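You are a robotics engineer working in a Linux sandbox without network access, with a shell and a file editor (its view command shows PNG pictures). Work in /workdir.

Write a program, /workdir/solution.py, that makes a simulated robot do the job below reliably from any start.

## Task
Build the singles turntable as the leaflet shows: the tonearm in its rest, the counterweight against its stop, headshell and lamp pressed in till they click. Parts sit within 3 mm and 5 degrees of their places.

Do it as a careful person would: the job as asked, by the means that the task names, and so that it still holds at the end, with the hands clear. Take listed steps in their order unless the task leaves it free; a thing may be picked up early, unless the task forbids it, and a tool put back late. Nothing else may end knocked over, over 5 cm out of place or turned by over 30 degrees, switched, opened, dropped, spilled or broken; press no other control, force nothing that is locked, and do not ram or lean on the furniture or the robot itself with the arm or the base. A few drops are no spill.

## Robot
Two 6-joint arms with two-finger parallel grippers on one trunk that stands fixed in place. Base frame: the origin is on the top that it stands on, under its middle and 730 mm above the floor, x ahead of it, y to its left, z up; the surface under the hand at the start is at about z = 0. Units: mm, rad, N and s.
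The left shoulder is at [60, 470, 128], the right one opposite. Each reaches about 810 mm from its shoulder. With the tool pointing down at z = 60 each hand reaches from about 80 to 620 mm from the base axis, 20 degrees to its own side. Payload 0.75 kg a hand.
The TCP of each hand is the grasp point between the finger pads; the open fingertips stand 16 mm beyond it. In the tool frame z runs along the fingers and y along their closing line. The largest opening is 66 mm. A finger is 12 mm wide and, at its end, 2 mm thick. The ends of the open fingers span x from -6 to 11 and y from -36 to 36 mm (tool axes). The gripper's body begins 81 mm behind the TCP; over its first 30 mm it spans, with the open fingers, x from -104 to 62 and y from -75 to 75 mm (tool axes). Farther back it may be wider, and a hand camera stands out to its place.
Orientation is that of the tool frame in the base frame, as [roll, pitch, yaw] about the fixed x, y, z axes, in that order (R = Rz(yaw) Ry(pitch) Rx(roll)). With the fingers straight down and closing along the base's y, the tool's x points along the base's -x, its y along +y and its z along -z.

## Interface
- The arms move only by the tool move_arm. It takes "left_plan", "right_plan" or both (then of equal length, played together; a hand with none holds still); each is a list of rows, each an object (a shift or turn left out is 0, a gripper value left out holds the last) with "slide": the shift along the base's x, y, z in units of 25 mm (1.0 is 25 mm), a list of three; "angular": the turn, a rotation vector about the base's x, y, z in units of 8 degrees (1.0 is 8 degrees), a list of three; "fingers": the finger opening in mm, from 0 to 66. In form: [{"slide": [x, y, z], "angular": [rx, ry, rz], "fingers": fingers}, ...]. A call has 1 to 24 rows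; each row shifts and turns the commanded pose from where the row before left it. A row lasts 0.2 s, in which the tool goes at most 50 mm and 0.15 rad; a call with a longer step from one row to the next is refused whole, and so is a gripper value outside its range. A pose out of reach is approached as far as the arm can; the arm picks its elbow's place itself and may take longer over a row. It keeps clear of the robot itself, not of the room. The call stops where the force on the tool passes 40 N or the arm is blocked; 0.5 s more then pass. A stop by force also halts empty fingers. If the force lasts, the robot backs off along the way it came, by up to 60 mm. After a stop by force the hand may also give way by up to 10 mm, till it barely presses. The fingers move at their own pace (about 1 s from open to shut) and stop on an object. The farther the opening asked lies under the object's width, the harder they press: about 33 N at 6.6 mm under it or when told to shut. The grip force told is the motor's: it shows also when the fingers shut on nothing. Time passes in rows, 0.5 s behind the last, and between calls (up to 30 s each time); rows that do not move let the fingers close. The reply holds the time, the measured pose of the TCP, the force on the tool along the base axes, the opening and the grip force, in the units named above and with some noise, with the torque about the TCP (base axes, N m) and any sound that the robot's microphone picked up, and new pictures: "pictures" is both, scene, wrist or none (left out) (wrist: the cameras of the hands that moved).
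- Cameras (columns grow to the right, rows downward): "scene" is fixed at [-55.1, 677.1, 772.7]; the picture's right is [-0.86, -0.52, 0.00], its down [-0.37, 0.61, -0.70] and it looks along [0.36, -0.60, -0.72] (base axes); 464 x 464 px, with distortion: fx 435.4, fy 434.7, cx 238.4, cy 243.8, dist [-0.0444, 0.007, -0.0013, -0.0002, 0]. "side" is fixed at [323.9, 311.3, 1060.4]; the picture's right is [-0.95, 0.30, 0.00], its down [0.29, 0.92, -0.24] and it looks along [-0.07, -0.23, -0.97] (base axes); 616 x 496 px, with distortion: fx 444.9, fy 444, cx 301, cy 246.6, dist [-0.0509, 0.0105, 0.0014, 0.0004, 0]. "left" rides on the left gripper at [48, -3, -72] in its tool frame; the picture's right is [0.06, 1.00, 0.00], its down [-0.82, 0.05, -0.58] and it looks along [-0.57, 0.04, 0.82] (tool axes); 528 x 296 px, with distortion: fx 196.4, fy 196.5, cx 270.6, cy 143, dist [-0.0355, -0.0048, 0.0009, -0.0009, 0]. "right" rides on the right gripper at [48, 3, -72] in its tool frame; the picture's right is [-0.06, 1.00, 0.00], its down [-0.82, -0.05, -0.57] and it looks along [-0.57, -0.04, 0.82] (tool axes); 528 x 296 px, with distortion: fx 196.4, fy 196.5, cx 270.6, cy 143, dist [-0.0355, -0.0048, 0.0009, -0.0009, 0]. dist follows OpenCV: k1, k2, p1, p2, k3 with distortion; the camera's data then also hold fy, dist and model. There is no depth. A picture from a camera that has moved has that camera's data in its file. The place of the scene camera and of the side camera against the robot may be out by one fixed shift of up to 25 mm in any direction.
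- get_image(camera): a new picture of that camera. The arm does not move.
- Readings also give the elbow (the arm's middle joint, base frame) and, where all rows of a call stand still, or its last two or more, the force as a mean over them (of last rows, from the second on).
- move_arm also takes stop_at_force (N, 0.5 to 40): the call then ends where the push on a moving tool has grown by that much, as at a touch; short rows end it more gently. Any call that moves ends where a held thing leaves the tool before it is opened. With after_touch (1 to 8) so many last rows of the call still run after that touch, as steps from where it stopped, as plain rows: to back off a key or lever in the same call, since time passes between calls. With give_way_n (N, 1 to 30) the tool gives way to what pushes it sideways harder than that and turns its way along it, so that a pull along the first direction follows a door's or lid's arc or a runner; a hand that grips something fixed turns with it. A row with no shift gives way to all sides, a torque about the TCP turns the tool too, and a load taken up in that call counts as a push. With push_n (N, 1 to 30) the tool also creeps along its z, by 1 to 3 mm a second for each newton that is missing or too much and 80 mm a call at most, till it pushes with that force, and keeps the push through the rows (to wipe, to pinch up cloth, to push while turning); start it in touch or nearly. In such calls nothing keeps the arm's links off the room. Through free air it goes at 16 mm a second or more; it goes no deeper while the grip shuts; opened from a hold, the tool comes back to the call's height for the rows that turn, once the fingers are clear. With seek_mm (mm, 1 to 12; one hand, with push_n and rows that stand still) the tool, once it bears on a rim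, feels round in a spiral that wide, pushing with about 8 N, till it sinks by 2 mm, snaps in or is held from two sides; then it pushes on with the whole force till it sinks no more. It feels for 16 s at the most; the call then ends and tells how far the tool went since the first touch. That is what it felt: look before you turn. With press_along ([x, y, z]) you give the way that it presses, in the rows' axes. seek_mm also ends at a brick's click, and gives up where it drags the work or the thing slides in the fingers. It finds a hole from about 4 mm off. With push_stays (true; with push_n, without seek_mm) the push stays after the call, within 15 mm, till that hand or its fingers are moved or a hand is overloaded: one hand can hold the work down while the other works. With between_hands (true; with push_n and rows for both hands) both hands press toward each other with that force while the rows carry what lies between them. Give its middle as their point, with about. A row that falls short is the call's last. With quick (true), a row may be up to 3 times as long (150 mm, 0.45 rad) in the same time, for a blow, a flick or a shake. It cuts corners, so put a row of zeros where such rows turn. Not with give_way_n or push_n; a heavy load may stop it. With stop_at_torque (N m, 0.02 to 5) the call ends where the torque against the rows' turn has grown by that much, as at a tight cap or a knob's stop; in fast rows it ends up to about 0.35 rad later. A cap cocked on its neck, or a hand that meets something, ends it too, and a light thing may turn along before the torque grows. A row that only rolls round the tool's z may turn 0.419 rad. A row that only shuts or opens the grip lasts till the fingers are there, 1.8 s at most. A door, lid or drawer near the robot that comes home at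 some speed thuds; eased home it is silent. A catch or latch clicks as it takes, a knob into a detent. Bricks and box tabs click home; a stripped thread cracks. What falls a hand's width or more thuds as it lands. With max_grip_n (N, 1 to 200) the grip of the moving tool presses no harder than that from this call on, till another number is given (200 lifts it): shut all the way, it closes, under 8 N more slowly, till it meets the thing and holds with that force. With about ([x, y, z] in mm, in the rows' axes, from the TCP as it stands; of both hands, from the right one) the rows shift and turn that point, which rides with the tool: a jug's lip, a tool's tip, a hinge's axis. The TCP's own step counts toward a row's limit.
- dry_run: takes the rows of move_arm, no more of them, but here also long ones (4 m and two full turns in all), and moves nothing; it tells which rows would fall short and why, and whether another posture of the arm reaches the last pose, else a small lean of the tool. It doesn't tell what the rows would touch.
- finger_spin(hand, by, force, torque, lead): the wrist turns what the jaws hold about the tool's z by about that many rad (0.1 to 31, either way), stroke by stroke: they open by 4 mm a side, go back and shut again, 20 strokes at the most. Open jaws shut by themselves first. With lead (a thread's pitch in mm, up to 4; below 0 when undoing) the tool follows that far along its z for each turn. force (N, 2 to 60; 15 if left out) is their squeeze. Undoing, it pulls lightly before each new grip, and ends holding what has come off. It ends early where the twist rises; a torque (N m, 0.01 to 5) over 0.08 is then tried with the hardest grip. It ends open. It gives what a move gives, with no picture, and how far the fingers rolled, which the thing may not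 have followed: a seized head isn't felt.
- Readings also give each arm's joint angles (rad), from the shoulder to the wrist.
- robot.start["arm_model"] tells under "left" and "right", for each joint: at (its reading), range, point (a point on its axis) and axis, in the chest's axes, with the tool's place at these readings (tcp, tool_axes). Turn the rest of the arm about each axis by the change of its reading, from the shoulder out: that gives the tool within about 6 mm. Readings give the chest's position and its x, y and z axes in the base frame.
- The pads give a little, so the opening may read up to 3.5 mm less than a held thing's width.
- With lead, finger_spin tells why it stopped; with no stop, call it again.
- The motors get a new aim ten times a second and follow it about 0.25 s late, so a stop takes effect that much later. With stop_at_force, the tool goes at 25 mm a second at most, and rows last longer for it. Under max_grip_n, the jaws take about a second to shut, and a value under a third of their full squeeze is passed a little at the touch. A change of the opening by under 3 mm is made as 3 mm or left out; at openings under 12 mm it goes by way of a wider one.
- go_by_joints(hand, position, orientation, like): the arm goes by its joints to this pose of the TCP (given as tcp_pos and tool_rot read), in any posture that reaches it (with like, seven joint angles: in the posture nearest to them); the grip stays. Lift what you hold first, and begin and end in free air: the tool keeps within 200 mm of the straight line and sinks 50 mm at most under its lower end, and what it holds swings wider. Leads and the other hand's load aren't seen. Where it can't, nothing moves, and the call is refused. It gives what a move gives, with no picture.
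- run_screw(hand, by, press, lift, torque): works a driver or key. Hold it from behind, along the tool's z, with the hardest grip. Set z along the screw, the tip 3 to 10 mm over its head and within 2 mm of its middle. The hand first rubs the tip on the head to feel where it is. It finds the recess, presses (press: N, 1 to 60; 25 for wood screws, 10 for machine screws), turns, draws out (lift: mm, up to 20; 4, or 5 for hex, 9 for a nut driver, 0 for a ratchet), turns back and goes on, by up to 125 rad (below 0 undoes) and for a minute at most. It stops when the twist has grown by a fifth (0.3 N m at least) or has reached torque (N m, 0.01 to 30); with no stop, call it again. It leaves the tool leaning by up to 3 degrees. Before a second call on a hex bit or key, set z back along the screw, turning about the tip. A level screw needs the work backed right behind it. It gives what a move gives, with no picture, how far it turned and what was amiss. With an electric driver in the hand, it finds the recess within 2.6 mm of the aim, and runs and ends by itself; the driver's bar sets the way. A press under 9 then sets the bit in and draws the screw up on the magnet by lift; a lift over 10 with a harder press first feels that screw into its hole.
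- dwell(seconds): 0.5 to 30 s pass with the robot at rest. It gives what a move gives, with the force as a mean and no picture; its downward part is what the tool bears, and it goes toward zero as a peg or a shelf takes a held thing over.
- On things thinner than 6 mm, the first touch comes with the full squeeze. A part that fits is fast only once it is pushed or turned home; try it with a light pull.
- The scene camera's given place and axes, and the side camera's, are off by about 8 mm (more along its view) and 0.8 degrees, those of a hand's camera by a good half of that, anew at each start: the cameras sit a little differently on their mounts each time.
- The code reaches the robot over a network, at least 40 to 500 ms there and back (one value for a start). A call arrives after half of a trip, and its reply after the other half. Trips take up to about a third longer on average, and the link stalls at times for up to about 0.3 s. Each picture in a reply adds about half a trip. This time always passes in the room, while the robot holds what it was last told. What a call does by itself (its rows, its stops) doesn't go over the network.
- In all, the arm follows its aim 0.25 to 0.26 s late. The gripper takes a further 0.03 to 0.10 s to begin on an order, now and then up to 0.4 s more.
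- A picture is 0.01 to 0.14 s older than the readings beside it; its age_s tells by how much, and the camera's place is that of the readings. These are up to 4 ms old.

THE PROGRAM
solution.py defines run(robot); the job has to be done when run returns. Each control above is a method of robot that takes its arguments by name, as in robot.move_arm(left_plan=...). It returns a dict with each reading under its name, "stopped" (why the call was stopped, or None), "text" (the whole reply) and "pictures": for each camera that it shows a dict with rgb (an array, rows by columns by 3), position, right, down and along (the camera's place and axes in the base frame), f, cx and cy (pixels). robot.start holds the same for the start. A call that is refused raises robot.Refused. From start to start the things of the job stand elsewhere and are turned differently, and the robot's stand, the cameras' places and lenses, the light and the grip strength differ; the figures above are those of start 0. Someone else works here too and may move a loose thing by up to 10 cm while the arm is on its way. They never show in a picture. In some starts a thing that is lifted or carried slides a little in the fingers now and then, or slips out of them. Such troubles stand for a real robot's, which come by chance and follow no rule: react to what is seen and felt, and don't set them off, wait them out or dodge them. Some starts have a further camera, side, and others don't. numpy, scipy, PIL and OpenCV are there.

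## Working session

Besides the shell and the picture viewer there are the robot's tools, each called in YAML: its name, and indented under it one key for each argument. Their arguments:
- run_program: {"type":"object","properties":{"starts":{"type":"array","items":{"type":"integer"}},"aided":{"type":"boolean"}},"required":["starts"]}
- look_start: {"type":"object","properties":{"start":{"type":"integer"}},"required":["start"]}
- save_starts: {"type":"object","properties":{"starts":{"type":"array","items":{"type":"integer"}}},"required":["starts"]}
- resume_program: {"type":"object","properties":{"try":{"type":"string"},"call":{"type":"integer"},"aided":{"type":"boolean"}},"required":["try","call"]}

Start 0 reads:
time_s: 0.0
left_tcp_pos: [348.8, 65.3, 230.0]
left_tool_rot: [3.131, -0.009, 3.14]
left_ft_force: [-0.3, -0.7, 0.2]
left_ft_torque: [0.0, 0.0, 0.02]
left_finger_gap: 66.1
left_grasp_force: 0.1
left_joint angles: [0.951, 0.565, 0.0, 0.735, 0.002, 1.857, 0.949]
left_elbow: [182.9, 298.1, 349.0]
right_tcp_pos: [406.1, -277.9, 232.4]
right_tool_rot: [-3.136, -0.009, -3.14]
right_ft_force: [-0.3, 0.3, 1.6]
right_ft_torque: [0.01, 0.04, 0.01]
right_finger_gap: 66.1
right_grasp_force: 0.1
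right_joint angles: [0.506, 0.131, 0.0, 1.391, 0.0, 1.63, 0.504]
right_elbow: [145.9, -422.0, 417.9]
chest position: [-0.1, 0.1, 127.9]
chest axes: [[1.0, 0.0, 0.0], [0.0, 1.0, 0.0], [0.0, 0.0, 1.0]]
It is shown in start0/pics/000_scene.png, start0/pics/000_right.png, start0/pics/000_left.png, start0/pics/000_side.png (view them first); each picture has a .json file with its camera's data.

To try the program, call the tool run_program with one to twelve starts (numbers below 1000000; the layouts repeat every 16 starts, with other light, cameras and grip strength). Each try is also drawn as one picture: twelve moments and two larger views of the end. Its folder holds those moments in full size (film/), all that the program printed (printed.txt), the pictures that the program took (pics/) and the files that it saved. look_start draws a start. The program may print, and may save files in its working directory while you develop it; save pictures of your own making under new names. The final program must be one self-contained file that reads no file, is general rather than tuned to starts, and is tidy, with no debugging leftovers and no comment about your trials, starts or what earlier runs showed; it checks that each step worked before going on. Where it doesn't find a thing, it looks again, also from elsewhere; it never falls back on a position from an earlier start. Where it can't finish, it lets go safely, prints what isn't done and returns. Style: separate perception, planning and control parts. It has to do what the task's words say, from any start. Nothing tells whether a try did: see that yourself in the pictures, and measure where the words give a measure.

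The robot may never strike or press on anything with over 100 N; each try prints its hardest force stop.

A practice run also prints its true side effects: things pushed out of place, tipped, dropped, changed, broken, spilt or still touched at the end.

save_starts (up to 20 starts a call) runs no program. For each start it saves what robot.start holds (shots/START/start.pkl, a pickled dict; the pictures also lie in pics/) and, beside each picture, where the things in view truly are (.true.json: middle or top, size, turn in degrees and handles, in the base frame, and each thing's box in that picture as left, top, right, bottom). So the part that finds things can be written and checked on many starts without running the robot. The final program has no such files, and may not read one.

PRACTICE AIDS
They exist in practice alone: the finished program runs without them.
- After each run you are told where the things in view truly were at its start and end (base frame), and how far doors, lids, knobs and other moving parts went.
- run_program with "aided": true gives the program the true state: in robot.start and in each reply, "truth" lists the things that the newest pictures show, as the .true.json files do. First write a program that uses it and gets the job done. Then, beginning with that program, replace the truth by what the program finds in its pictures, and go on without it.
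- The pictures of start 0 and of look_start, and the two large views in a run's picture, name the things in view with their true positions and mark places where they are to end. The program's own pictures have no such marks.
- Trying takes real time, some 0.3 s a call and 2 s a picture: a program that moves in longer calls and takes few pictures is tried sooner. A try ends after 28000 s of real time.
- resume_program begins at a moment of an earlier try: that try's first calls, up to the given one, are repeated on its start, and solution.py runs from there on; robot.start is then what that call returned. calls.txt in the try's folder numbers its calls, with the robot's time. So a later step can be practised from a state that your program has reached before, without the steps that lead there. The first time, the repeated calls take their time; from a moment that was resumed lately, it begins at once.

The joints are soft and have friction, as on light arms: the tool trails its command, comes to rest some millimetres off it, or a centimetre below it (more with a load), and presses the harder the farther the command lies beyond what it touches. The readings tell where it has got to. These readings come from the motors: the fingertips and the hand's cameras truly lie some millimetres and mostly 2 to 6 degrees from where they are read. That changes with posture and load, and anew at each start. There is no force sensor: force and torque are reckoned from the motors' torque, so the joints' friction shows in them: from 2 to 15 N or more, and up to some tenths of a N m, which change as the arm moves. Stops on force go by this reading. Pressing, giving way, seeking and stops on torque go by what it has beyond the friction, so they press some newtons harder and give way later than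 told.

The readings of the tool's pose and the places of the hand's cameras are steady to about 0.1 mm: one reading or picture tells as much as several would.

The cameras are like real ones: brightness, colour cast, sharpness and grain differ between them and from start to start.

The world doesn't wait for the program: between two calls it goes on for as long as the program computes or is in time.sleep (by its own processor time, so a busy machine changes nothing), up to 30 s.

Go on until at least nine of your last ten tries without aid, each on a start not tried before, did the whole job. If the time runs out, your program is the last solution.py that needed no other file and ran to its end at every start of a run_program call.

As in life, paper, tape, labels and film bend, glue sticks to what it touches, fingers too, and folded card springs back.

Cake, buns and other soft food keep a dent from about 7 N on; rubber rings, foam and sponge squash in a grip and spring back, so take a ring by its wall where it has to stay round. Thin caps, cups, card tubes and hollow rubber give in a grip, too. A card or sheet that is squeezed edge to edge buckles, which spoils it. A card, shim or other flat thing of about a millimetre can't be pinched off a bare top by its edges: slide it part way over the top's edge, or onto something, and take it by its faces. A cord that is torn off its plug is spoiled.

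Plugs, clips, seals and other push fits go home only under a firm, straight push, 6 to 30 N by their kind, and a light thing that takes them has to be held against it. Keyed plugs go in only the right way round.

```bash
cd /workdir; ls -laR . | head -50; cat start0/pics/*.json; nproc; free -g; python3 -V; pip list 2>/dev/null | head -60
```

```text
.:
total 16
drwxr-xr-x  4 agent agent 4096 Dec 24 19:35 .
drwxr-xr-x 22 root  root  4096 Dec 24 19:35 ..
drwxr-xr-x  2 agent agent 4096 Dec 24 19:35 pics
drwxr-xr-x  3 agent agent 4096 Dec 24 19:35 start0

./pics:
total 8
drwxr-xr-x 2 agent agent 4096 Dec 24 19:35 .
drwxr-xr-x 4 agent agent 4096 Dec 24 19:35 ..

./start0:
total 12
drwxr-xr-x 3 agent agent 4096 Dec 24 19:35 .
drwxr-xr-x 4 agent agent 4096 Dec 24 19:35 ..
drwxr-xr-x 2 agent agent 4096 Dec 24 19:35 pics

./start0/pics:
total 1272
drwxr-xr-x 2 agent agent   4096 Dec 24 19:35 .
drwxr-xr-x 3 agent agent   4096 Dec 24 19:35 ..
-rw-r--r-- 1 agent agent    274 Jan  1  1970 000_left.json
-rw-r--r-- 1 agent agent 243910 Jan  1  1970 000_left.png
-rw-r--r-- 1 agent agent    278 Jan  1  1970 000_right.json
-rw-r--r-- 1 agent agent 199936 Jan  1  1970 000_right.png
-rw-r--r-- 1 agent agent    275 Jan  1  1970 000_scene.json
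-rw-r--r-- 1 agent agent 301098 Jan  1  1970 000_scene.png
-rw-r--r-- 1 agent agent    274 Jan  1  1970 000_side.json
-rw-r--r-- 1 agent agent 527955 Jan  1  1970 000_side.png
{"position": [301.2, 62.4, 301.8], "right": [-0.0589, 0.9981, 0.0133], "down": [0.8215, 0.0409, 0.5687], "along": [0.5671, 0.0444, -0.8225], "f": 196.4, "cx": 270.6, "cy": 143.0, "fy": 196.5, "dist": [-0.0355, -0.0048, 0.0009, -0.0009, 0], "model": "radial", "age_s": 0.021}{"position": [359.9, -274.8, 303.9], "right": [0.0582, 0.9983, -0.0043], "down": [0.8219, -0.0455, 0.5679], "along": [0.5667, -0.0365, -0.8231], "f": 196.4, "cx": 270.6, "cy": 143.0, "fy": 196.5, "dist": [-0.0355, -0.0048, 0.0009, -0.0009, 0], "model": "radial", "age_s": 0.044}{"position": [-55.1, 677.1, 772.7], "right": [-0.8562, -0.5166, 0.0], "down": [-0.3698, 0.6129, -0.6982], "along": [0.3607, -0.5979, -0.7159], "f": 435.4, "cx": 238.4, "cy": 243.8, "fy": 434.7, "dist": [-0.0444, 0.007, -0.0013, -0.0002, 0], "model": "radial", "age_s": 0.033}{"position": [323.9, 311.3, 1060.4], "right": [-0.9528, 0.3034, 0.0], "down": [0.2943, 0.9242, -0.2435], "along": [-0.0739, -0.2321, -0.9699], "f": 444.9, "cx": 301.0, "cy": 246.6, "fy": 444.0, "dist": [-0.0509, 0.0105, 0.0014, 0.0004, 0], "model": "radial", "age_s": 0.028}2
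               total        used        free      shared  buff/cache   available
Mem:               3           0           3           0           0           3
Swap:              0           0           0
Python 3.13.15
```

View /workdir/start0/pics/000_scene.png

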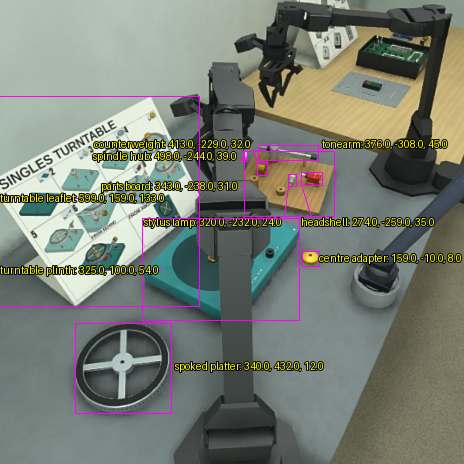

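View /workdir/start0/pics/000_side.png

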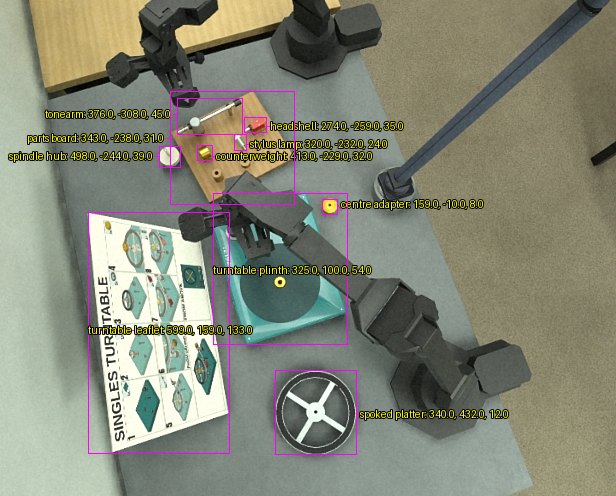

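View /workdir/start0/pics/000_left.png

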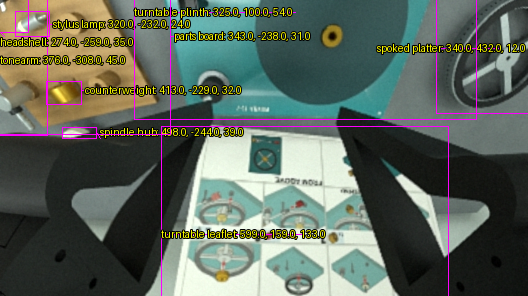

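View /workdir/start0/pics/000_right.png

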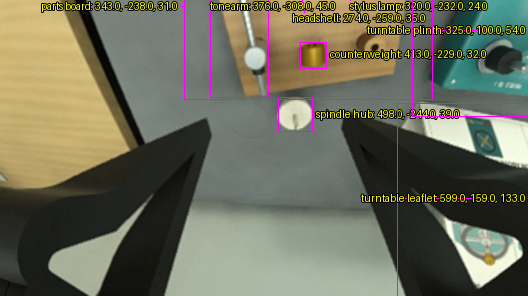

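save_starts:
  starts: [0,1,2,3,4,5,6,7,8,9,10,11,12,13,14,15]

```text
shots/0: start.pkl, pics/000_scene.true.json, pics/000_right.true.json, pics/000_left.true.json, pics/000_side.true.json
shots/1: start.pkl, pics/000_scene.true.json, pics/000_right.true.json, pics/000_left.true.json, pics/000_side.true.json
shots/2: start.pkl, pics/000_scene.true.json, pics/000_right.true.json, pics/000_left.true.json, pics/000_side.true.json
shots/3: start.pkl, pics/000_scene.true.json, pics/000_right.true.json, pics/000_left.true.json, pics/000_side.true.json
shots/4: start.pkl, pics/000_scene.true.json, pics/000_right.true.json, pics/000_left.true.json, pics/000_side.true.json
shots/5: start.pkl, pics/000_scene.true.json, pics/000_right.true.json, pics/000_left.true.json, pics/000_side.true.json
shots/6: start.pkl, pics/000_scene.true.json, pics/000_right.true.json, pics/000_left.true.json, pics/000_side.true.json
shots/7: start.pkl, pics/000_scene.true.json, pics/000_right.true.json, pics/000_left.true.json, pics/000_side.true.json
shots/8: start.pkl, pics/000_scene.true.json, pics/000_right.true.json, pics/000_left.true.json, pics/000_side.true.json
shots/9: start.pkl, pics/000_scene.true.json, pics/000_right.true.json, pics/000_left.true.json, pics/000_side.true.json
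shots/10: start.pkl, pics/000_scene.true.json, pics/000_right.true.json, pics/000_left.true.json, pics/000_side.true.json
shots/11: start.pkl, pics/000_scene.true.json, pics/000_right.true.json, pics/000_left.true.json, pics/000_side.true.json
shots/12: start.pkl, pics/000_scene.true.json, pics/000_right.true.json, pics/000_left.true.json, pics/000_side.true.json
shots/13: start.pkl, pics/000_scene.true.json, pics/000_right.true.json, pics/000_left.true.json, pics/000_side.true.json
shots/14: start.pkl, pics/000_scene.true.json, pics/000_right.true.json, pics/000_left.true.json, pics/000_side.true.json
shots/15: start.pkl, pics/000_scene.true.json, pics/000_right.true.json, pics/000_left.true.json, pics/000_side.true.json
```

look_start:
  start: 1

```text
time_s: 0.0
left_tcp_pos: [339.9, 100.8, 231.3]
left_tool_rot: [3.131, -0.007, 3.14]
left_ft_force: [0.1, 0.1, -1.2]
left_ft_torque: [0.02, 0.01, 0.0]
left_finger_gap: 65.9
left_grasp_force: 0.0
left_joint angles: [0.922, 0.393, 0.0, 1.016, 0.0, 1.747, 0.92]
left_elbow: [162.1, 335.0, 382.0]
right_tcp_pos: [317.3, -156.1, 231.9]
right_tool_rot: [-3.134, -0.008, -3.14]
right_ft_force: [0.5, 0.5, 1.2]
right_ft_torque: [0.02, 0.03, -0.01]
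right_finger_gap: 65.9
right_grasp_force: 0.0
right_joint angles: [0.883, 0.168, 0.0, 1.344, 0.003, 1.642, 0.881]
right_elbow: [128.8, -386.1, 413.9]
chest position: [0.1, -0.1, 128.0]
chest axes: [[1.0, 0.0004, 0.0], [-0.0004, 1.0, 0.0], [0.0, 0.0, 1.0]]
pictures: runs/002_start1/pics/000_scene.png, runs/002_start1/pics/000_right.png, runs/002_start1/pics/000_left.png, runs/002_start1/pics/000_side.png
```

View /workdir/runs/002_start1/pics/000_scene.png

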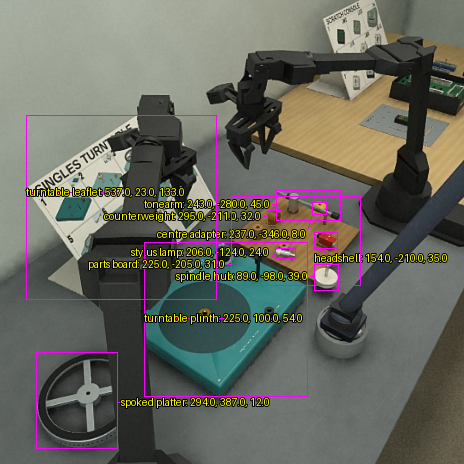

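View /workdir/runs/002_start1/pics/000_side.png

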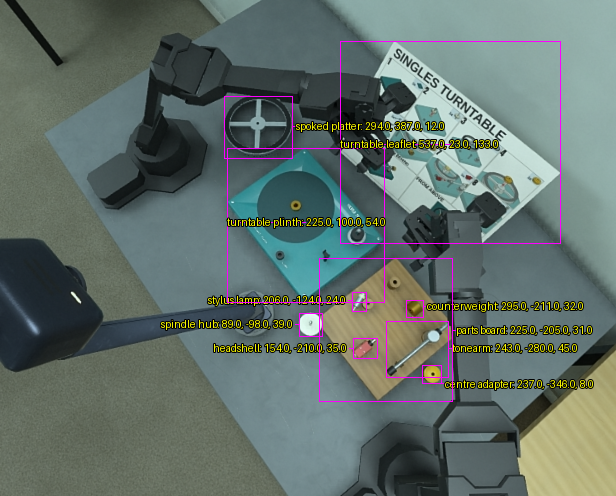

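```bash
cd /workdir; cat > tab.py <<'E'
import json,pickle,os,sys
for s in range(16):
    t=json.load(open(f'shots/{s}/pics/000_scene.true.json'))['things']
    d=pickle.load(open(f'shots/{s}/start.pkl','rb'))
    print(s,list(d['pictures']), d['left_tcp_pos'],d['right_tcp_pos'], d['pictures']['scene']['position'], d['pictures'].get('side',{}).get('position'))
    for x in t: print('    ',x['name'],x['centre'],x['size'],x['yaw'],x['tilt'])
E
python3 tab.py
```

```text
0 ['scene', 'right', 'left', 'side'] [348.8, 65.3, 230.0] [406.1, -277.9, 232.4] [-55.1 677.1 772.7] [ 323.9  311.3 1060.4]
     spoked platter [340.0, 432.0, 12.0] [175.0, 175.0, 24.0] 85.0 0
     spindle hub [498.0, -244.0, 39.0] [50.0, 50.0, 78.0] -92.0 0
     tonearm [376.0, -308.0, 45.0] [26.0, 39.0, 175.0] -78.0 90
     centre adapter [159.0, -10.0, 8.0] [37.0, 37.0, 15.0] 97.0 0
     counterweight [413.0, -229.0, 32.0] [32.0, 32.0, 22.0] -78.0 90
     headshell [274.0, -259.0, 35.0] [19.0, 22.0, 55.0] -78.0 90
     stylus lamp [320.0, -232.0, 24.0] [15.0, 15.0, 47.0] 74.0 90
     turntable plinth [325.0, 100.0, 54.0] [300.0, 236.0, 107.0] -90.0 0
     parts board [343.0, -238.0, 31.0] [220.0, 240.0, 61.0] -78.0 0
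     turntable leaflet [599.0, 159.0, 133.0] [420.0, 193.0, 265.0] -96.0 0
1 ['scene', 'right', 'left', 'side'] [339.9, 100.8, 231.3] [317.3, -156.1, 231.9] [-173.2  581.   786.7] [  13.7 -163.  1020.9]
     spoked platter [294.0, 387.0, 12.0] [175.0, 175.0, 24.0] -83.0 0
     spindle hub [89.0, -98.0, 39.0] [50.0, 50.0, 78.0] 179.0 0
     tonearm [243.0, -280.0, 45.0] [26.0, 39.0, 175.0] -90.0 90
     centre adapter [237.0, -346.0, 8.0] [37.0, 37.0, 15.0] -163.0 0
     counterweight [295.0, -211.0, 32.0] [32.0, 32.0, 22.0] -90.0 90
     headshell [154.0, -210.0, 35.0] [19.0, 22.0, 55.0] -90.0 90
     stylus lamp [206.0, -124.0, 24.0] [15.0, 15.0, 47.0] -90.0 90
     turntable plinth [225.0, 100.0, 54.0] [300.0, 236.0, 107.0] -90.0 0
     parts board [225.0, -205.0, 31.0] [220.0, 240.0, 61.0] -90.0 0
     turntable leaflet [537.0, 23.0, 133.0] [420.0, 193.0, 265.0] -83.0 0
2 ['scene', 'right', 'left', 'side'] [396.8, 470.4, 292.2] [322.7, -339.0, 298.0] [-172.   478.9  915.8] [  36.6  -27.6 1127.9]
     spoked platter [155.0, 270.0, 12.0] [175.0, 175.0, 24.0] -92.0 0
     spindle hub [442.0, -92.0, 39.0] [50.0, 50.0, 78.0] 60.0 0
     tonearm [324.0, -465.0, 45.0] [26.0, 39.0, 175.0] -84.0 90
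     centre adapter [319.0, -230.0, 8.0] [37.0, 37.0, 15.0] -167.0 180
     counterweight [369.0, -391.0, 32.0] [32.0, 32.0, 22.0] -84.0 90
     headshell [228.0, -405.0, 35.0] [19.0, 22.0, 55.0] -84.0 90
     stylus lamp [268.0, -314.0, 23.0] [15.0, 15.0, 47.0] -73.0 90
     parts board [299.0, -393.0, 31.0] [220.0, 240.0, 61.0] -84.0 0
     turntable plinth [275.0, -50.0, 54.0] [300.0, 236.0, 107.0] -90.0 0
3 ['scene', 'right', 'left', 'side'] [344.7, 83.8, 230.4] [364.4, -205.5, 231.6] [-341.5  826.3 1507.7] [  84.5   20.1 1049.8]
     spoked platter [247.0, 395.0, 12.0] [175.0, 175.0, 24.0] -104.0 0
     spindle hub [495.0, 38.0, 39.0] [50.0, 50.0, 78.0] -77.0 0
     tonearm [333.0, -307.0, 45.0] [26.0, 39.0, 175.0] -86.0 90
     centre adapter [482.0, -122.0, 8.0] [37.0, 37.0, 15.0] -91.0 0
     counterweight [381.0, -234.0, 32.0] [32.0, 32.0, 22.0] -86.0 90
     headshell [240.0, -243.0, 35.0] [19.0, 22.0, 55.0] -86.0 90
     stylus lamp [270.0, -79.0, 8.0] [15.0, 15.0, 47.0] -171.0 90
     turntable plinth [325.0, 100.0, 54.0] [300.0, 236.0, 107.0] -90.0 0
     parts board [311.0, -233.0, 31.0] [220.0, 240.0, 61.0] -86.0 0
     turntable leaflet [664.0, 54.0, 133.0] [420.0, 193.0, 265.0] -92.0 0
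4 ['scene', 'right', 'left', 'side'] [285.5, 52.7, 280.7] [321.5, -268.0, 301.4] [-268.6 -505.2  641.3] [  31.   135.5 1032.3]
     spoked platter [334.0, 333.0, 12.0] [175.0, 175.0, 24.0] -16.0 0
     spindle hub [358.0, -218.0, 55.0] [50.0, 50.0, 78.0] 4.0 0
     tonearm [341.0, -366.0, 45.0] [26.0, 39.0, 175.0] -98.0 90
     centre adapter [216.0, -185.0, 17.0] [37.0, 37.0, 15.0] -43.0 38
     counterweight [402.0, -305.0, 32.0] [32.0, 32.0, 22.0] -98.0 90
     headshell [262.0, -285.0, 35.0] [19.0, 22.0, 55.0] -98.0 90
     stylus lamp [291.0, -246.0, 24.0] [15.0, 15.0, 47.0] -144.0 90
     turntable plinth [275.0, 50.0, 54.0] [300.0, 236.0, 107.0] -90.0 0
     parts board [334.0, -290.0, 31.0] [220.0, 240.0, 61.0] -98.0 0
     turntable leaflet [615.0, 52.0, 133.0] [420.0, 193.0, 265.0] -91.0 0
5 ['scene', 'right', 'left', 'side'] [342.2, 93.2, 230.6] [302.1, -185.1, 256.3] [ 663.8 -606.   665.7] [ -78.3  365.8 1396.3]
     spoked platter [289.0, 458.0, 12.0] [175.0, 175.0, 24.0] -6.0 0
     spindle hub [164.0, -204.0, 39.0] [50.0, 50.0, 78.0] -75.0 0
     tonearm [428.0, -312.0, 45.0] [26.0, 39.0, 175.0] -79.0 90
     centre adapter [282.0, -331.0, 18.0] [37.0, 37.0, 15.0] -10.0 43
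     counterweight [466.0, -234.0, 32.0] [32.0, 32.0, 22.0] -79.0 90
     headshell [327.0, -259.0, 35.0] [19.0, 22.0, 55.0] -79.0 90
     stylus lamp [352.0, -196.0, 24.0] [15.0, 15.0, 47.0] 23.0 90
     turntable plinth [325.0, 100.0, 54.0] [300.0, 236.0, 107.0] -90.0 0
     parts board [397.0, -241.0, 31.0] [220.0, 240.0, 61.0] -79.0 0
     turntable leaflet [605.0, 133.0, 133.0] [420.0, 193.0, 265.0] -95.0 0
6 ['scene', 'right', 'left', 'side'] [290.0, 8.1, 230.4] [350.8, -279.4, 261.9] [-66.8 979.4 877.5] [  22.6 -169.3  996.9]
     spoked platter [212.0, 316.0, 12.0] [175.0, 175.0, 24.0] 175.0 0
     spindle hub [330.0, -145.0, 39.0] [50.0, 50.0, 78.0] 84.0 0
     tonearm [190.0, -322.0, 45.0] [26.0, 39.0, 175.0] -97.0 90
     centre adapter [440.0, -221.0, 8.0] [37.0, 37.0, 15.0] 130.0 0
     counterweight [250.0, -259.0, 32.0] [32.0, 32.0, 22.0] -97.0 90
     headshell [110.0, -242.0, 35.0] [19.0, 22.0, 55.0] -97.0 90
     stylus lamp [140.0, -150.0, 24.0] [15.0, 15.0, 47.0] -22.0 90
     turntable plinth [275.0, 50.0, 54.0] [300.0, 236.0, 107.0] -90.0 0
     parts board [182.0, -245.0, 31.0] [220.0, 240.0, 61.0] -97.0 0
     turntable leaflet [573.0, 126.0, 133.0] [420.0, 193.0, 265.0] -95.0 0
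7 ['scene', 'right', 'left', 'side'] [350.5, 53.8, 229.5] [295.5, -196.1, 276.8] [-253.5 -545.8  690.9] [  76.8  123.9 1084.8]
     spoked platter [240.0, 385.0, 12.0] [175.0, 175.0, 24.0] 81.0 0
     spindle hub [112.0, -300.0, 39.0] [50.0, 50.0, 78.0] 65.0 0
     tonearm [302.0, -349.0, 45.0] [26.0, 39.0, 175.0] -77.0 90
     centre adapter [391.0, -233.0, 17.0] [37.0, 37.0, 15.0] 174.0 41
     counterweight [338.0, -269.0, 32.0] [32.0, 32.0, 22.0] -77.0 90
     headshell [200.0, -301.0, 35.0] [19.0, 22.0, 55.0] -77.0 90
     stylus lamp [209.0, -175.0, 21.0] [15.0, 15.0, 47.0] 106.0 130
     turntable plinth [275.0, 50.0, 54.0] [300.0, 236.0, 107.0] -90.0 0
     turntable leaflet [544.0, 35.0, 133.0] [420.0, 193.0, 265.0] -86.0 0
     parts board [268.0, -280.0, 31.0] [220.0, 240.0, 61.0] -77.0 0
8 ['scene', 'right', 'left', 'side'] [344.8, 83.2, 230.5] [311.8, -167.0, 231.8] [ 138.2 -464.4  880.9] [ 613.8 -265.8 1353.5]
     spoked platter [348.0, 411.0, 12.0] [175.0, 175.0, 24.0] -10.0 0
     spindle hub [168.0, -198.0, 39.0] [50.0, 50.0, 78.0] -64.0 0
     tonearm [410.0, -333.0, 45.0] [26.0, 39.0, 175.0] -92.0 90
     centre adapter [170.0, -12.0, 8.0] [37.0, 37.0, 15.0] 4.0 0
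     counterweight [465.0, -266.0, 32.0] [32.0, 32.0, 22.0] -92.0 90
     headshell [323.0, -260.0, 35.0] [19.0, 22.0, 55.0] -92.0 90
     stylus lamp [361.0, -207.0, 24.0] [15.0, 15.0, 47.0] -69.0 90
     turntable plinth [325.0, 50.0, 54.0] [300.0, 236.0, 107.0] -90.0 0
     parts board [395.0, -258.0, 31.0] [220.0, 240.0, 61.0] -92.0 0
     turntable leaflet [655.0, -49.0, 133.0] [420.0, 193.0, 265.0] -86.0 0
9 ['scene', 'right', 'left', 'side'] [290.4, 6.2, 229.9] [289.7, -302.2, 301.3] [-112.1  543.4  813. ] [ -25.1  -46.8 1058.7]
     spoked platter [238.0, 302.0, 12.0] [175.0, 175.0, 24.0] 58.0 0
     spindle hub [402.0, -424.0, 39.0] [50.0, 50.0, 78.0] -104.0 0
     tonearm [278.0, -386.0, 45.0] [26.0, 39.0, 175.0] -106.0 90
     centre adapter [418.0, -308.0, 17.0] [37.0, 37.0, 15.0] -22.0 35
     counterweight [347.0, -334.0, 32.0] [32.0, 32.0, 22.0] -106.0 90
     headshell [211.0, -295.0, 35.0] [19.0, 22.0, 55.0] -106.0 90
     stylus lamp [311.0, -168.0, 7.0] [15.0, 15.0, 47.0] -47.0 90
     turntable plinth [275.0, 0.0, 54.0] [300.0, 236.0, 107.0] -90.0 0
     parts board [281.0, -309.0, 31.0] [220.0, 240.0, 61.0] -106.0 0
     turntable leaflet [585.0, 59.0, 133.0] [420.0, 193.0, 265.0] -92.0 0
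10 ['scene', 'right', 'left', 'side'] [349.0, 60.1, 230.0] [278.4, -218.9, 315.7] [-206.1 -434.9  745.2] [-126.5  256.4 1339. ]
     spoked platter [330.0, 376.0, 12.0] [175.0, 175.0, 24.0] 8.0 0
     spindle hub [364.0, -175.0, 36.0] [50.0, 50.0, 78.0] -68.0 28
     tonearm [267.0, -314.0, 45.0] [26.0, 39.0, 175.0] -90.0 90
     centre adapter [69.0, -117.0, 8.0] [37.0, 37.0, 15.0] -46.0 0
     counterweight [319.0, -245.0, 32.0] [32.0, 32.0, 22.0] -90.0 90
     headshell [177.0, -244.0, 35.0] [19.0, 22.0, 55.0] -90.0 90
     stylus lamp [214.0, -169.0, 23.0] [15.0, 15.0, 47.0] -11.0 90
     turntable plinth [225.0, 100.0, 54.0] [300.0, 236.0, 107.0] -90.0 0
     turntable leaflet [557.0, 130.0, 133.0] [420.0, 193.0, 265.0] -87.0 0
     parts board [249.0, -239.0, 31.0] [220.0, 240.0, 61.0] -90.0 0
11 ['scene', 'right', 'left', 'side'] [290.2, 7.1, 229.7] [318.8, -355.1, 260.4] [-146.5  585.5  820.7] [  33.6 -202.1 1051.8]
     spoked platter [290.0, 367.0, 12.0] [175.0, 175.0, 24.0] 145.0 0
     spindle hub [59.0, -223.0, 39.0] [50.0, 50.0, 78.0] 5.0 0
     tonearm [286.0, -391.0, 45.0] [26.0, 39.0, 175.0] -81.0 90
     centre adapter [394.0, -120.0, 8.0] [37.0, 37.0, 15.0] 165.0 0
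     counterweight [328.0, -315.0, 32.0] [32.0, 32.0, 22.0] -81.0 90
     headshell [188.0, -335.0, 35.0] [19.0, 22.0, 55.0] -81.0 90
     stylus lamp [274.0, -193.0, 7.0] [15.0, 15.0, 47.0] 98.0 90
     turntable plinth [225.0, 0.0, 54.0] [300.0, 236.0, 107.0] -90.0 0
     parts board [258.0, -319.0, 31.0] [220.0, 240.0, 61.0] -81.0 0
     turntable leaflet [555.0, -81.0, 133.0] [420.0, 193.0, 265.0] -92.0 0
12 ['scene', 'right', 'left', 'side'] [338.3, 105.9, 230.3] [322.9, -145.2, 231.8] [-454.  1041.6 1254.2] [ 647.9  -80.6 1364.5]
     spoked platter [355.0, 379.0, 12.0] [175.0, 175.0, 24.0] -16.0 0
     spindle hub [403.0, -351.0, 39.0] [50.0, 50.0, 78.0] 94.0 0
     tonearm [386.0, -263.0, 45.0] [26.0, 39.0, 175.0] -85.0 90
     centre adapter [207.0, -106.0, 8.0] [37.0, 37.0, 15.0] -178.0 0
     counterweight [432.0, -190.0, 32.0] [32.0, 32.0, 22.0] -85.0 90
     headshell [291.0, -202.0, 35.0] [19.0, 22.0, 55.0] -85.0 90
     stylus lamp [330.0, -124.0, 23.0] [15.0, 15.0, 47.0] -34.0 90
     turntable plinth [325.0, 100.0, 54.0] [300.0, 236.0, 107.0] -90.0 0
     parts board [362.0, -190.0, 31.0] [220.0, 240.0, 61.0] -85.0 0
     turntable leaflet [609.0, 170.0, 133.0] [420.0, 193.0, 265.0] -93.0 0
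13 ['scene', 'right', 'left', 'side'] [396.2, 469.8, 275.9] [393.1, -452.6, 280.8] [-81.9 537.7 872. ] [ -44.2  -37.5 1108.6]
     spoked platter [223.0, 260.0, 12.0] [175.0, 175.0, 24.0] -115.0 0
     spindle hub [336.0, -559.0, 39.0] [50.0, 50.0, 78.0] 90.0 0
     tonearm [343.0, -480.0, 45.0] [26.0, 39.0, 175.0] -90.0 90
     centre adapter [173.0, -313.0, 8.0] [37.0, 37.0, 15.0] 59.0 0
     counterweight [395.0, -411.0, 32.0] [32.0, 32.0, 22.0] -90.0 90
     headshell [254.0, -410.0, 35.0] [19.0, 22.0, 55.0] -90.0 90
     stylus lamp [308.0, -396.0, 24.0] [15.0, 15.0, 47.0] -31.0 90
     parts board [325.0, -405.0, 31.0] [220.0, 240.0, 61.0] -90.0 0
     turntable plinth [325.0, -100.0, 54.0] [300.0, 236.0, 107.0] -90.0 0
     turntable leaflet [632.0, -124.0, 133.0] [420.0, 193.0, 265.0] -86.0 0
14 ['scene', 'right', 'left', 'side'] [341.6, 95.5, 230.5] [311.1, -171.0, 232.4] [-219.3 -988.4 1330.9] [  76.3  313.2 1025.2]
     spoked platter [339.0, 394.0, 12.0] [175.0, 175.0, 24.0] -47.0 0
     spindle hub [510.0, -81.0, 25.0] [50.0, 50.0, 78.0] 108.0 90
     tonearm [428.0, -276.0, 45.0] [26.0, 39.0, 175.0] -70.0 90
     centre adapter [401.0, -343.0, 8.0] [37.0, 37.0, 15.0] 102.0 0
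     counterweight [454.0, -193.0, 32.0] [32.0, 32.0, 22.0] -70.0 90
     headshell [321.0, -240.0, 35.0] [19.0, 22.0, 55.0] -70.0 90
     stylus lamp [358.0, -125.0, 24.0] [15.0, 15.0, 47.0] -46.0 90
     turntable plinth [325.0, 100.0, 54.0] [300.0, 236.0, 107.0] -90.0 0
     parts board [386.0, -211.0, 31.0] [220.0, 240.0, 61.0] -70.0 0
     turntable leaflet [670.0, 112.0, 133.0] [420.0, 193.0, 265.0] -89.0 0
15 ['scene', 'right', 'left', 'side'] [397.0, 470.8, 291.5] [336.9, -411.9, 296.2] [-511.7  927.4 1381.6] [ -46.7  230.7 1049.4]
     spoked platter [283.0, 293.0, 12.0] [175.0, 175.0, 24.0] 164.0 0
     spindle hub [329.0, -243.0, 41.0] [50.0, 50.0, 78.0] -152.0 54
     tonearm [364.0, -416.0, 45.0] [26.0, 39.0, 175.0] -77.0 90
     centre adapter [440.0, -224.0, 16.0] [37.0, 37.0, 15.0] -149.0 31
     counterweight [400.0, -337.0, 32.0] [32.0, 32.0, 22.0] -77.0 90
     headshell [262.0, -368.0, 35.0] [19.0, 22.0, 55.0] -77.0 90
     stylus lamp [216.0, -240.0, 7.0] [15.0, 15.0, 47.0] -49.0 90
     parts board [330.0, -347.0, 31.0] [220.0, 240.0, 61.0] -77.0 0
```

```bash
cd /workdir; python3 -c "
import pickle,numpy as np,cv2
from PIL import Image
ims=[pickle.load(open(f'shots/{s}/start.pkl','rb'))['pictures']['scene']['rgb'] for s in range(16)]
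print([i.shape for i in ims])
ims=[cv2.resize(i,(464,464)) for i in ims]
Image.fromarray(np.vstack([np.hstack(ims[4*r:4*r+4]) for r in range(4)])).save('pics/all_scene.png')
"
```

```text
[(464, 464, 3), (464, 464, 3), (464, 464, 3), (464, 464, 3), (464, 464, 3), (464, 464, 3), (464, 464, 3), (464, 464, 3), (464, 464, 3), (464, 464, 3), (464, 464, 3), (464, 464, 3), (464, 464, 3), (464, 464, 3), (464, 464, 3), (464, 464, 3)]
```

View /workdir/pics/all_scene.png

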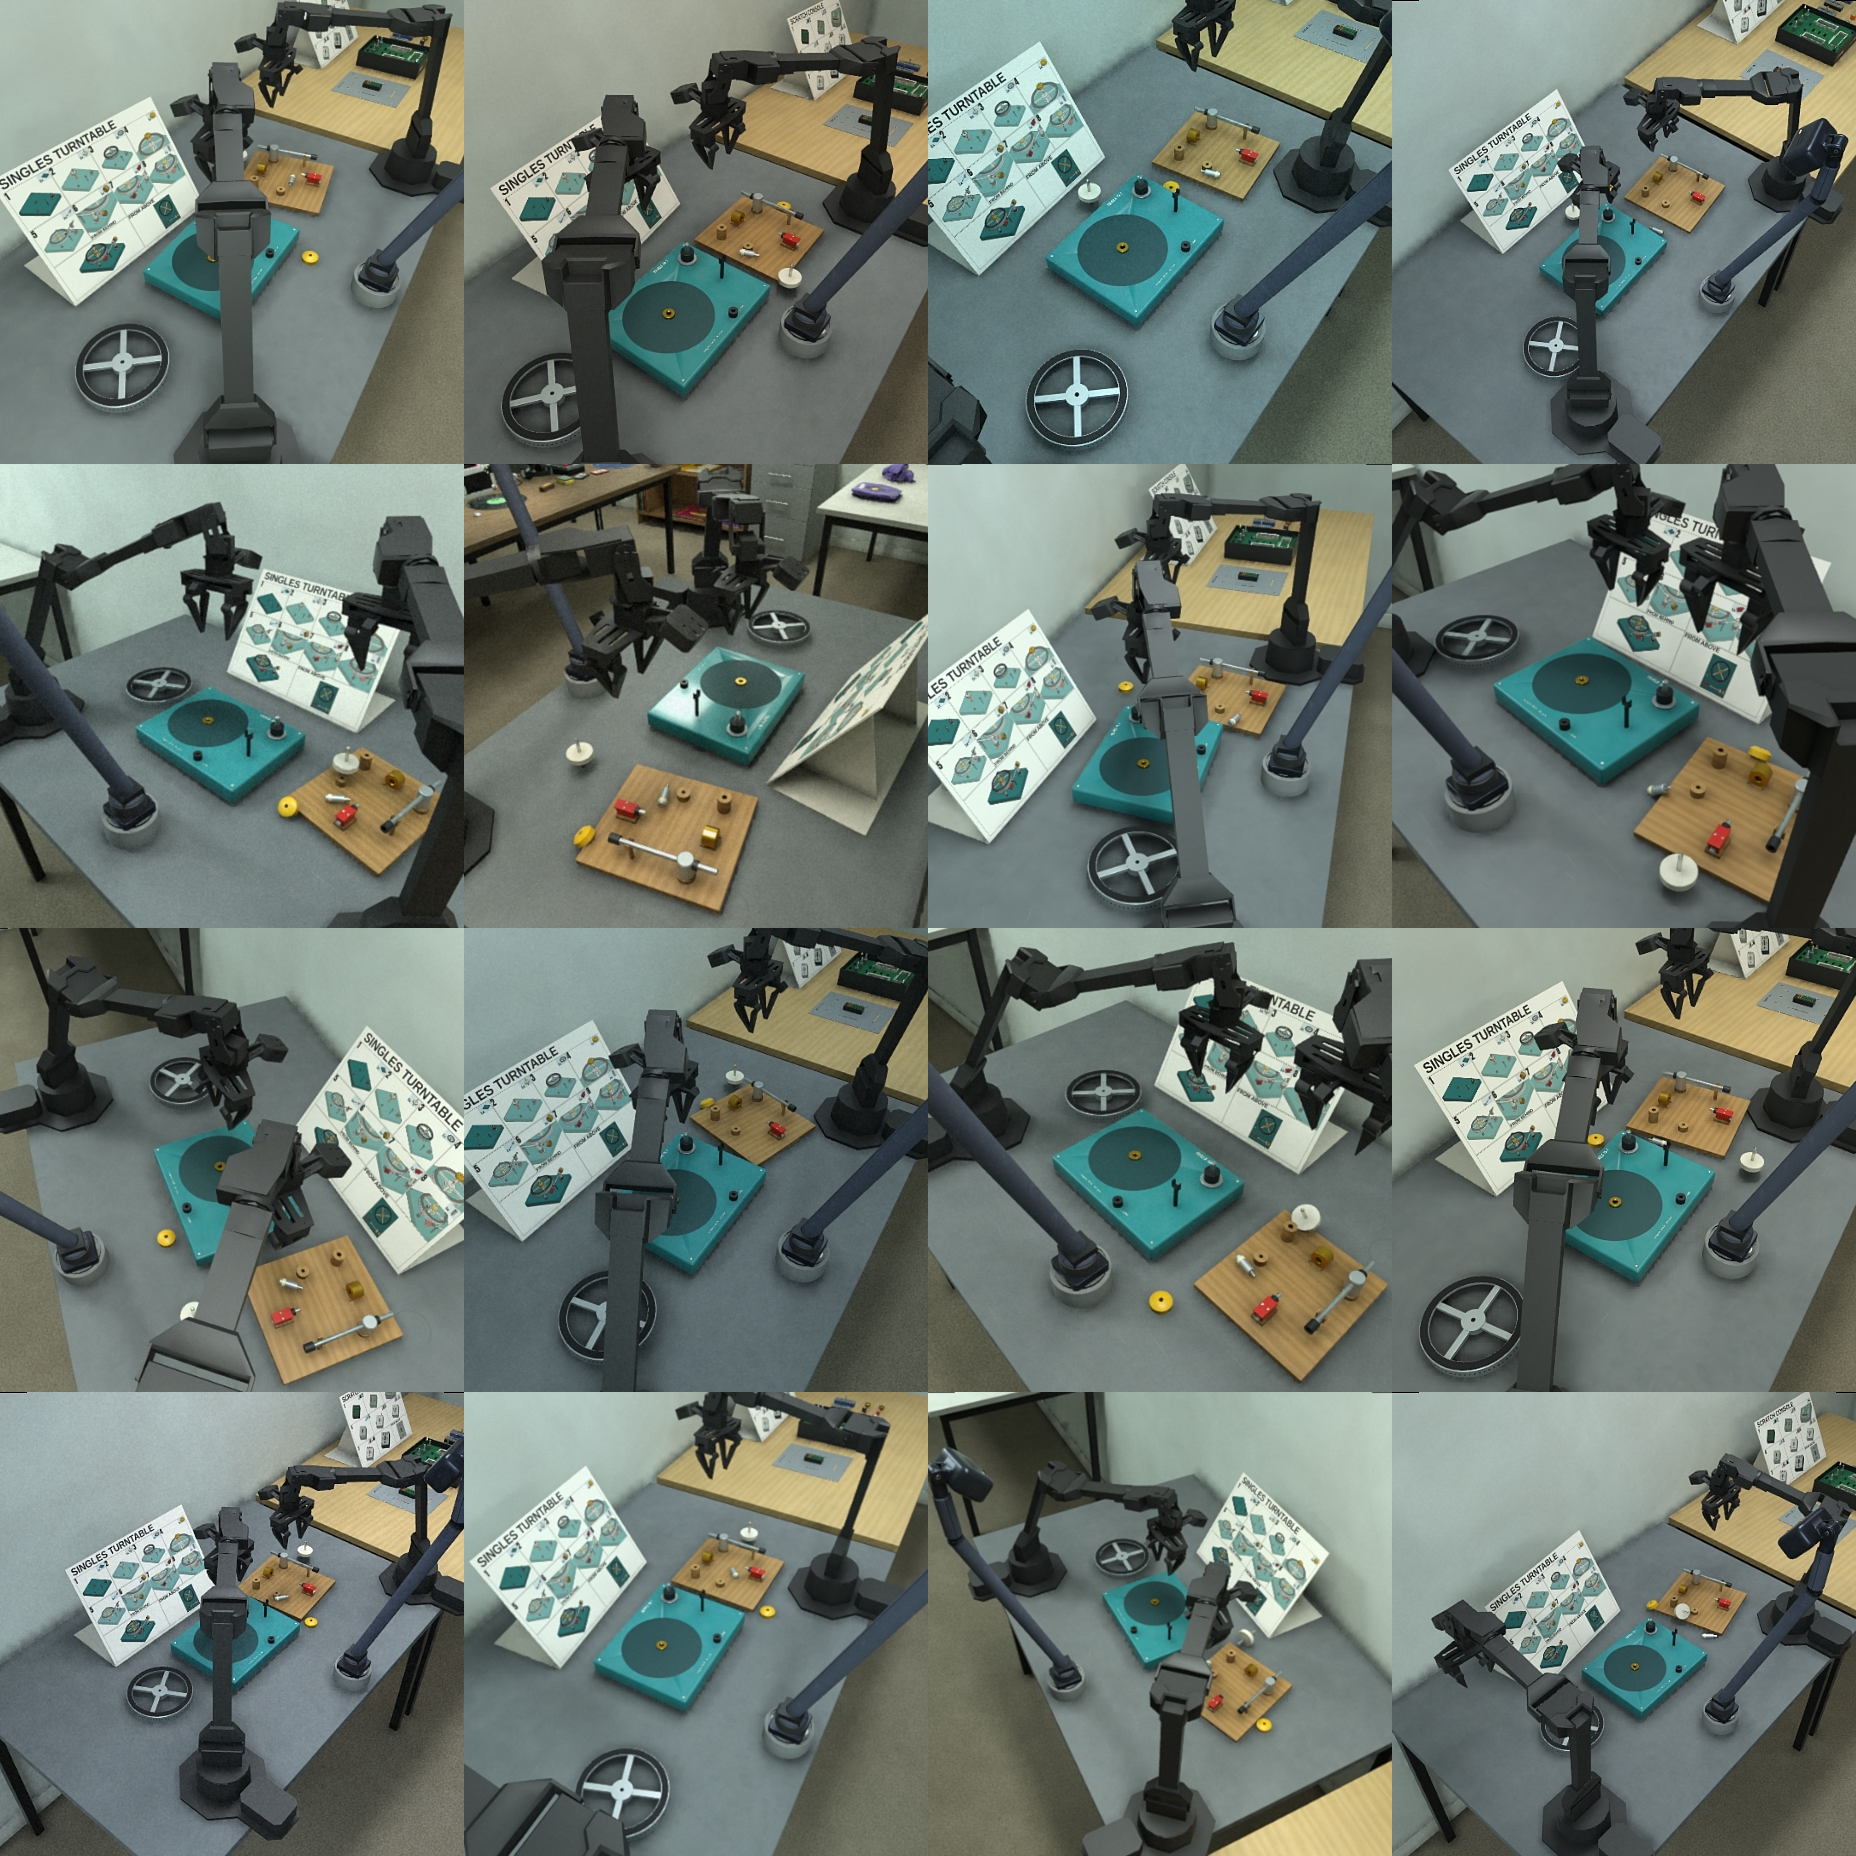

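```bash
mkdir -p /workdir/dev; cd /workdir; cat > dev/base.py <<'E'
import numpy as np, pickle, time
from scipy.spatial.transform import Rotation as Rot
def unit(v):
    v=np.asarray(v,float); return v/np.linalg.norm(v)
DOWN=np.diag([-1.,1,-1])
def Rz(a): return Rot.from_euler('z',a,degrees=True).as_matrix()
def Ry(a): return Rot.from_euler('y',a,degrees=True).as_matrix()
def Rx(a): return Rot.from_euler('x',a,degrees=True).as_matrix()
class X:
    def __init__(s,robot):
        s.r=robot; s.last=robot.start; s.log=[]
        s.cmd={h:s.pose(h) for h in('left','right')}
    def pose(s,h):
        return np.array(s.last[h+'_tcp_pos'],float), Rot.from_euler('xyz',s.last[h+'_tool_rot']).as_matrix()
    def rec(s,tag,rep):
        s.last={**s.last,**rep}
        s.log.append((tag,rep))
    def go(s,h,p,R,fingers=None,pictures='none',step=40,tag='',rel='cmd',**kw):
        p0,R0=s.cmd[h] if rel=='cmd' else s.pose(h)
        d=np.array(p,float)-p0; w=Rot.from_matrix(R@R0.T).as_rotvec()
        n=max(1,int(np.ceil(max(np.linalg.norm(d)/step,np.linalg.norm(w)/0.14))))
        rows=[{'slide':list(d/n/25),'angular':list(np.degrees(w)/n/8)} for i in range(n)]
        if fingers is not None: rows[0]['fingers']=fingers
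        while rows:
            a,rows=rows[:24],rows[24:]
            rep=s.r.move_arm(**{h+'_plan':a},pictures=pictures if not rows else 'none',**kw)
            s.rec(tag,rep)
        s.cmd[h]=(np.array(p,float),R)
        q,Q=s.pose(h)
        print(tag,h,'cmd',np.round(p,1),'err',np.round(q-p,1),np.round(np.degrees(Rot.from_matrix(Q@R.T).as_rotvec()),1),rep['stopped'],rep[h+'_ft_force'],rep['time_s'])
        return rep
    def save(s):
        pickle.dump(s.log,open('log.pkl','wb'))
E
cat dev/base.py > solution.py; cat >> solution.py <<'E'
def run(robot):
    x=X(robot)
    x.go('right',[350,-400,260],DOWN)
    yaw=-6
    n=Rz(yaw)@np.array([-0.81,0,0.59]); up=Rz(yaw)@np.array([0.59,0,0.81]); lat=Rz(yaw)@np.array([0,1.,0])
    c=np.array([599,159,133.])
    R=Rz(yaw)@Ry(-38)@DOWN
    first=True
    for d,pts in ((260,[(0,0)]),(135,[(150,70),(50,70),(-50,70),(-150,70),(-150,-10),(-50,-10),(50,-10),(150,-10),(70,-80),(-70,-80)])):
      for a,b in pts:
        cam=c+lat*a+up*b+n*d
        p=cam-R@np.array([48,-3,-72])
        rep=x.go('left',p,R,pictures='wrist',tag=f'l{a}_{b}')
        if first: print(rep['text']); print(rep.keys()); first=False
    x.save()
E
```

```text
(no output)
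```

run_program:
  starts: [0]
  aided: true

```text
start 0: the program ran to its end; ended at 20 s after 12 calls; force stops 0; side effects: none; picture: runs/003_start0/film.png
truly, at the start (base frame, mm): spoked platter middle [340.0, 432.0, 12.0], turned 85.0 degrees; spindle hub middle [498.0, -244.0, 39.0], turned -92.0 degrees; tonearm middle [376.0, -308.0, 45.0], turned -78.0 degrees; centre adapter middle [159.0, -10.0, 8.0], turned 97.0 degrees; counterweight middle [413.0, -229.0, 32.0], turned -78.0 degrees; headshell middle [274.0, -259.0, 35.0], turned -78.0 degrees; stylus lamp middle [320.0, -232.0, 24.0], turned 74.0 degrees; turntable plinth middle [325.0, 100.0, 54.0], turned -90.0 degrees; parts board middle [343.0, -238.0, 31.0], turned -78.0 degrees; turntable leaflet middle [599.0, 159.0, 133.0], turned -96.0 degrees
truly, at the end (base frame, mm): spoked platter middle [340.0, 432.0, 12.0], turned 85.0 degrees; spindle hub middle [498.0, -244.0, 39.0], turned -92.0 degrees; tonearm middle [376.0, -308.0, 45.0], turned -78.0 degrees; centre adapter middle [159.0, -10.0, 8.0], turned 97.0 degrees; counterweight middle [413.0, -229.0, 32.0], turned -78.0 degrees; headshell middle [274.0, -259.0, 35.0], turned -78.0 degrees; stylus lamp middle [320.0, -232.0, 24.0], turned 74.0 degrees; turntable leaflet middle [600.0, 159.0, 133.0], turned -96.0 degrees; turntable plinth middle [325.0, 100.0, 54.0], turned -90.0 degrees; parts board middle [343.0, -238.0, 31.0], turned -78.0 degrees
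 right cmd [ 350 -400  260] err [ 6.4  4.7 -2.4] [ 0.1  0.3 -0.1] None [7.9, 2.4, 3.1] 1.5
l0_0 left cmd [471.6 175.4 259.2] err [-2.  -3.7 -7.7] [ 0.5  1.6 -0.6] None [8.4, -7.9, 3.1] 3.3
time_s: 3.3
left_tcp_pos: [469.6, 171.7, 251.5]
left_tool_rot: [3.135, 0.634, 3.023]
left_ft_force: [8.4, -7.9, 3.1]
left_ft_torque: [0.02, 0.11, 0.04]
left_finger_gap: 66.1
left_grasp_force: 0.1
left_joint angles: [0.775, 0.168, 0.0, 1.408, -0.428, 1.084, 0.766]
left_elbow: [137.9, 393.9, 414.0]
right_tcp_pos: [355.7, -396.7, 257.2]
right_tool_rot: [-3.142, -0.007, 3.138]
right_ft_force: [7.6, 1.7, 2.5]
right_ft_torque: [0.13, -0.2, -0.02]
right_finger_gap: 66.1
right_grasp_force: 0.1
right_joint angles: [0.241, -0.173, 0.0, 1.667, 0.002, 1.655, 0.243]
right_elbow: [67.0, -467.9, 433.8]
left joints allow a turn about the tool's z of: [3.84, -2.269]
chest position: [-0.1, 0.1, 127.9]
chest axes: [[1.0, 0.0, 0.0], [0.0, 1.0, 0.0], [0.0, 0.0, 1.0]]
dict_keys(['stopped', 'text', 'time_s', 'left_tcp_pos', 'left_tool_rot', 'left_ft_force', 'left_ft_torque', 'left_finger_gap', 'left_grasp_force', 'left_joint angles', 'left_elbow', 'right_tcp_pos', 'right_tool_rot', 'right_ft_force', 'right_ft_torque', 'right_finger_gap', 'right_grasp_force', 'right_joint angles', 'right_elbow', "left joints allow a turn about the tool's z of", 'chest position', 'chest axes', 'truth', 'pictures'])
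l150_70 left cmd [629.  309.7 242.2] err [-3.8 -0.1 -0.6] [-0.5  0.4 -0.7] None [-11.2, 2.8, -4.9] 5.4
l50_70 left cmd [618.6 210.2 242.2] err [-4.5  2.9 -1.3] [-0.6  0.5 -0.9] None [-12.3, 6.9, -5.1] 7.0
l-50_70 left cmd [608.1 110.8 242.2] err [ 0.8 11.8 -0.7] [-0.6  0.4 -0.6] None [-5.2, 5.3, -1.2] 8.6
l-150_70 left cmd [597.7  11.3 242.2] err [ 10.5 109.1  -1.2] [-0.5  0.2 -0.7] None [-2.9, 4.2, -0.9] 9.9
l-150_-10 left cmd [550.7  16.3 177.4] err [ 13.  110.1 -19.9] [ 0.7  1.6 -0.5] None [10.5, -9.2, 0.8] 11.5
l-50_-10 left cmd [561.2 115.7 177.4] err [ 10.3 107.4 -15.3] [ 0.3  1.6 -0.6] None [10.9, -6.7, 0.4] 13.1
l50_-10 left cmd [571.6 215.2 177.4] err [ 11.6 104.5 -12.2] [-0.2  1.7 -0.7] None [10.4, -3.6, 0.8] 14.7
l150_-10 left cmd [582.1 314.6 177.4] err [  9.3 106.  -10.8] [-0.8  1.8 -0.8] None [10.3, -0.8, 0.4] 16.3
l70_-80 left cmd [532.6 239.4 120.7] err [  8.  111.8  -7.9] [-0.6  1.6 -0.5] None [9.1, -2.6, -1.5] 17.8
l-70_-80 left cmd [518.  100.1 120.7] err [  7.5 112.9   1.7] [-0.8  0.  -0.6] None [-6.8, 5.8, -0.8] 19.6
```

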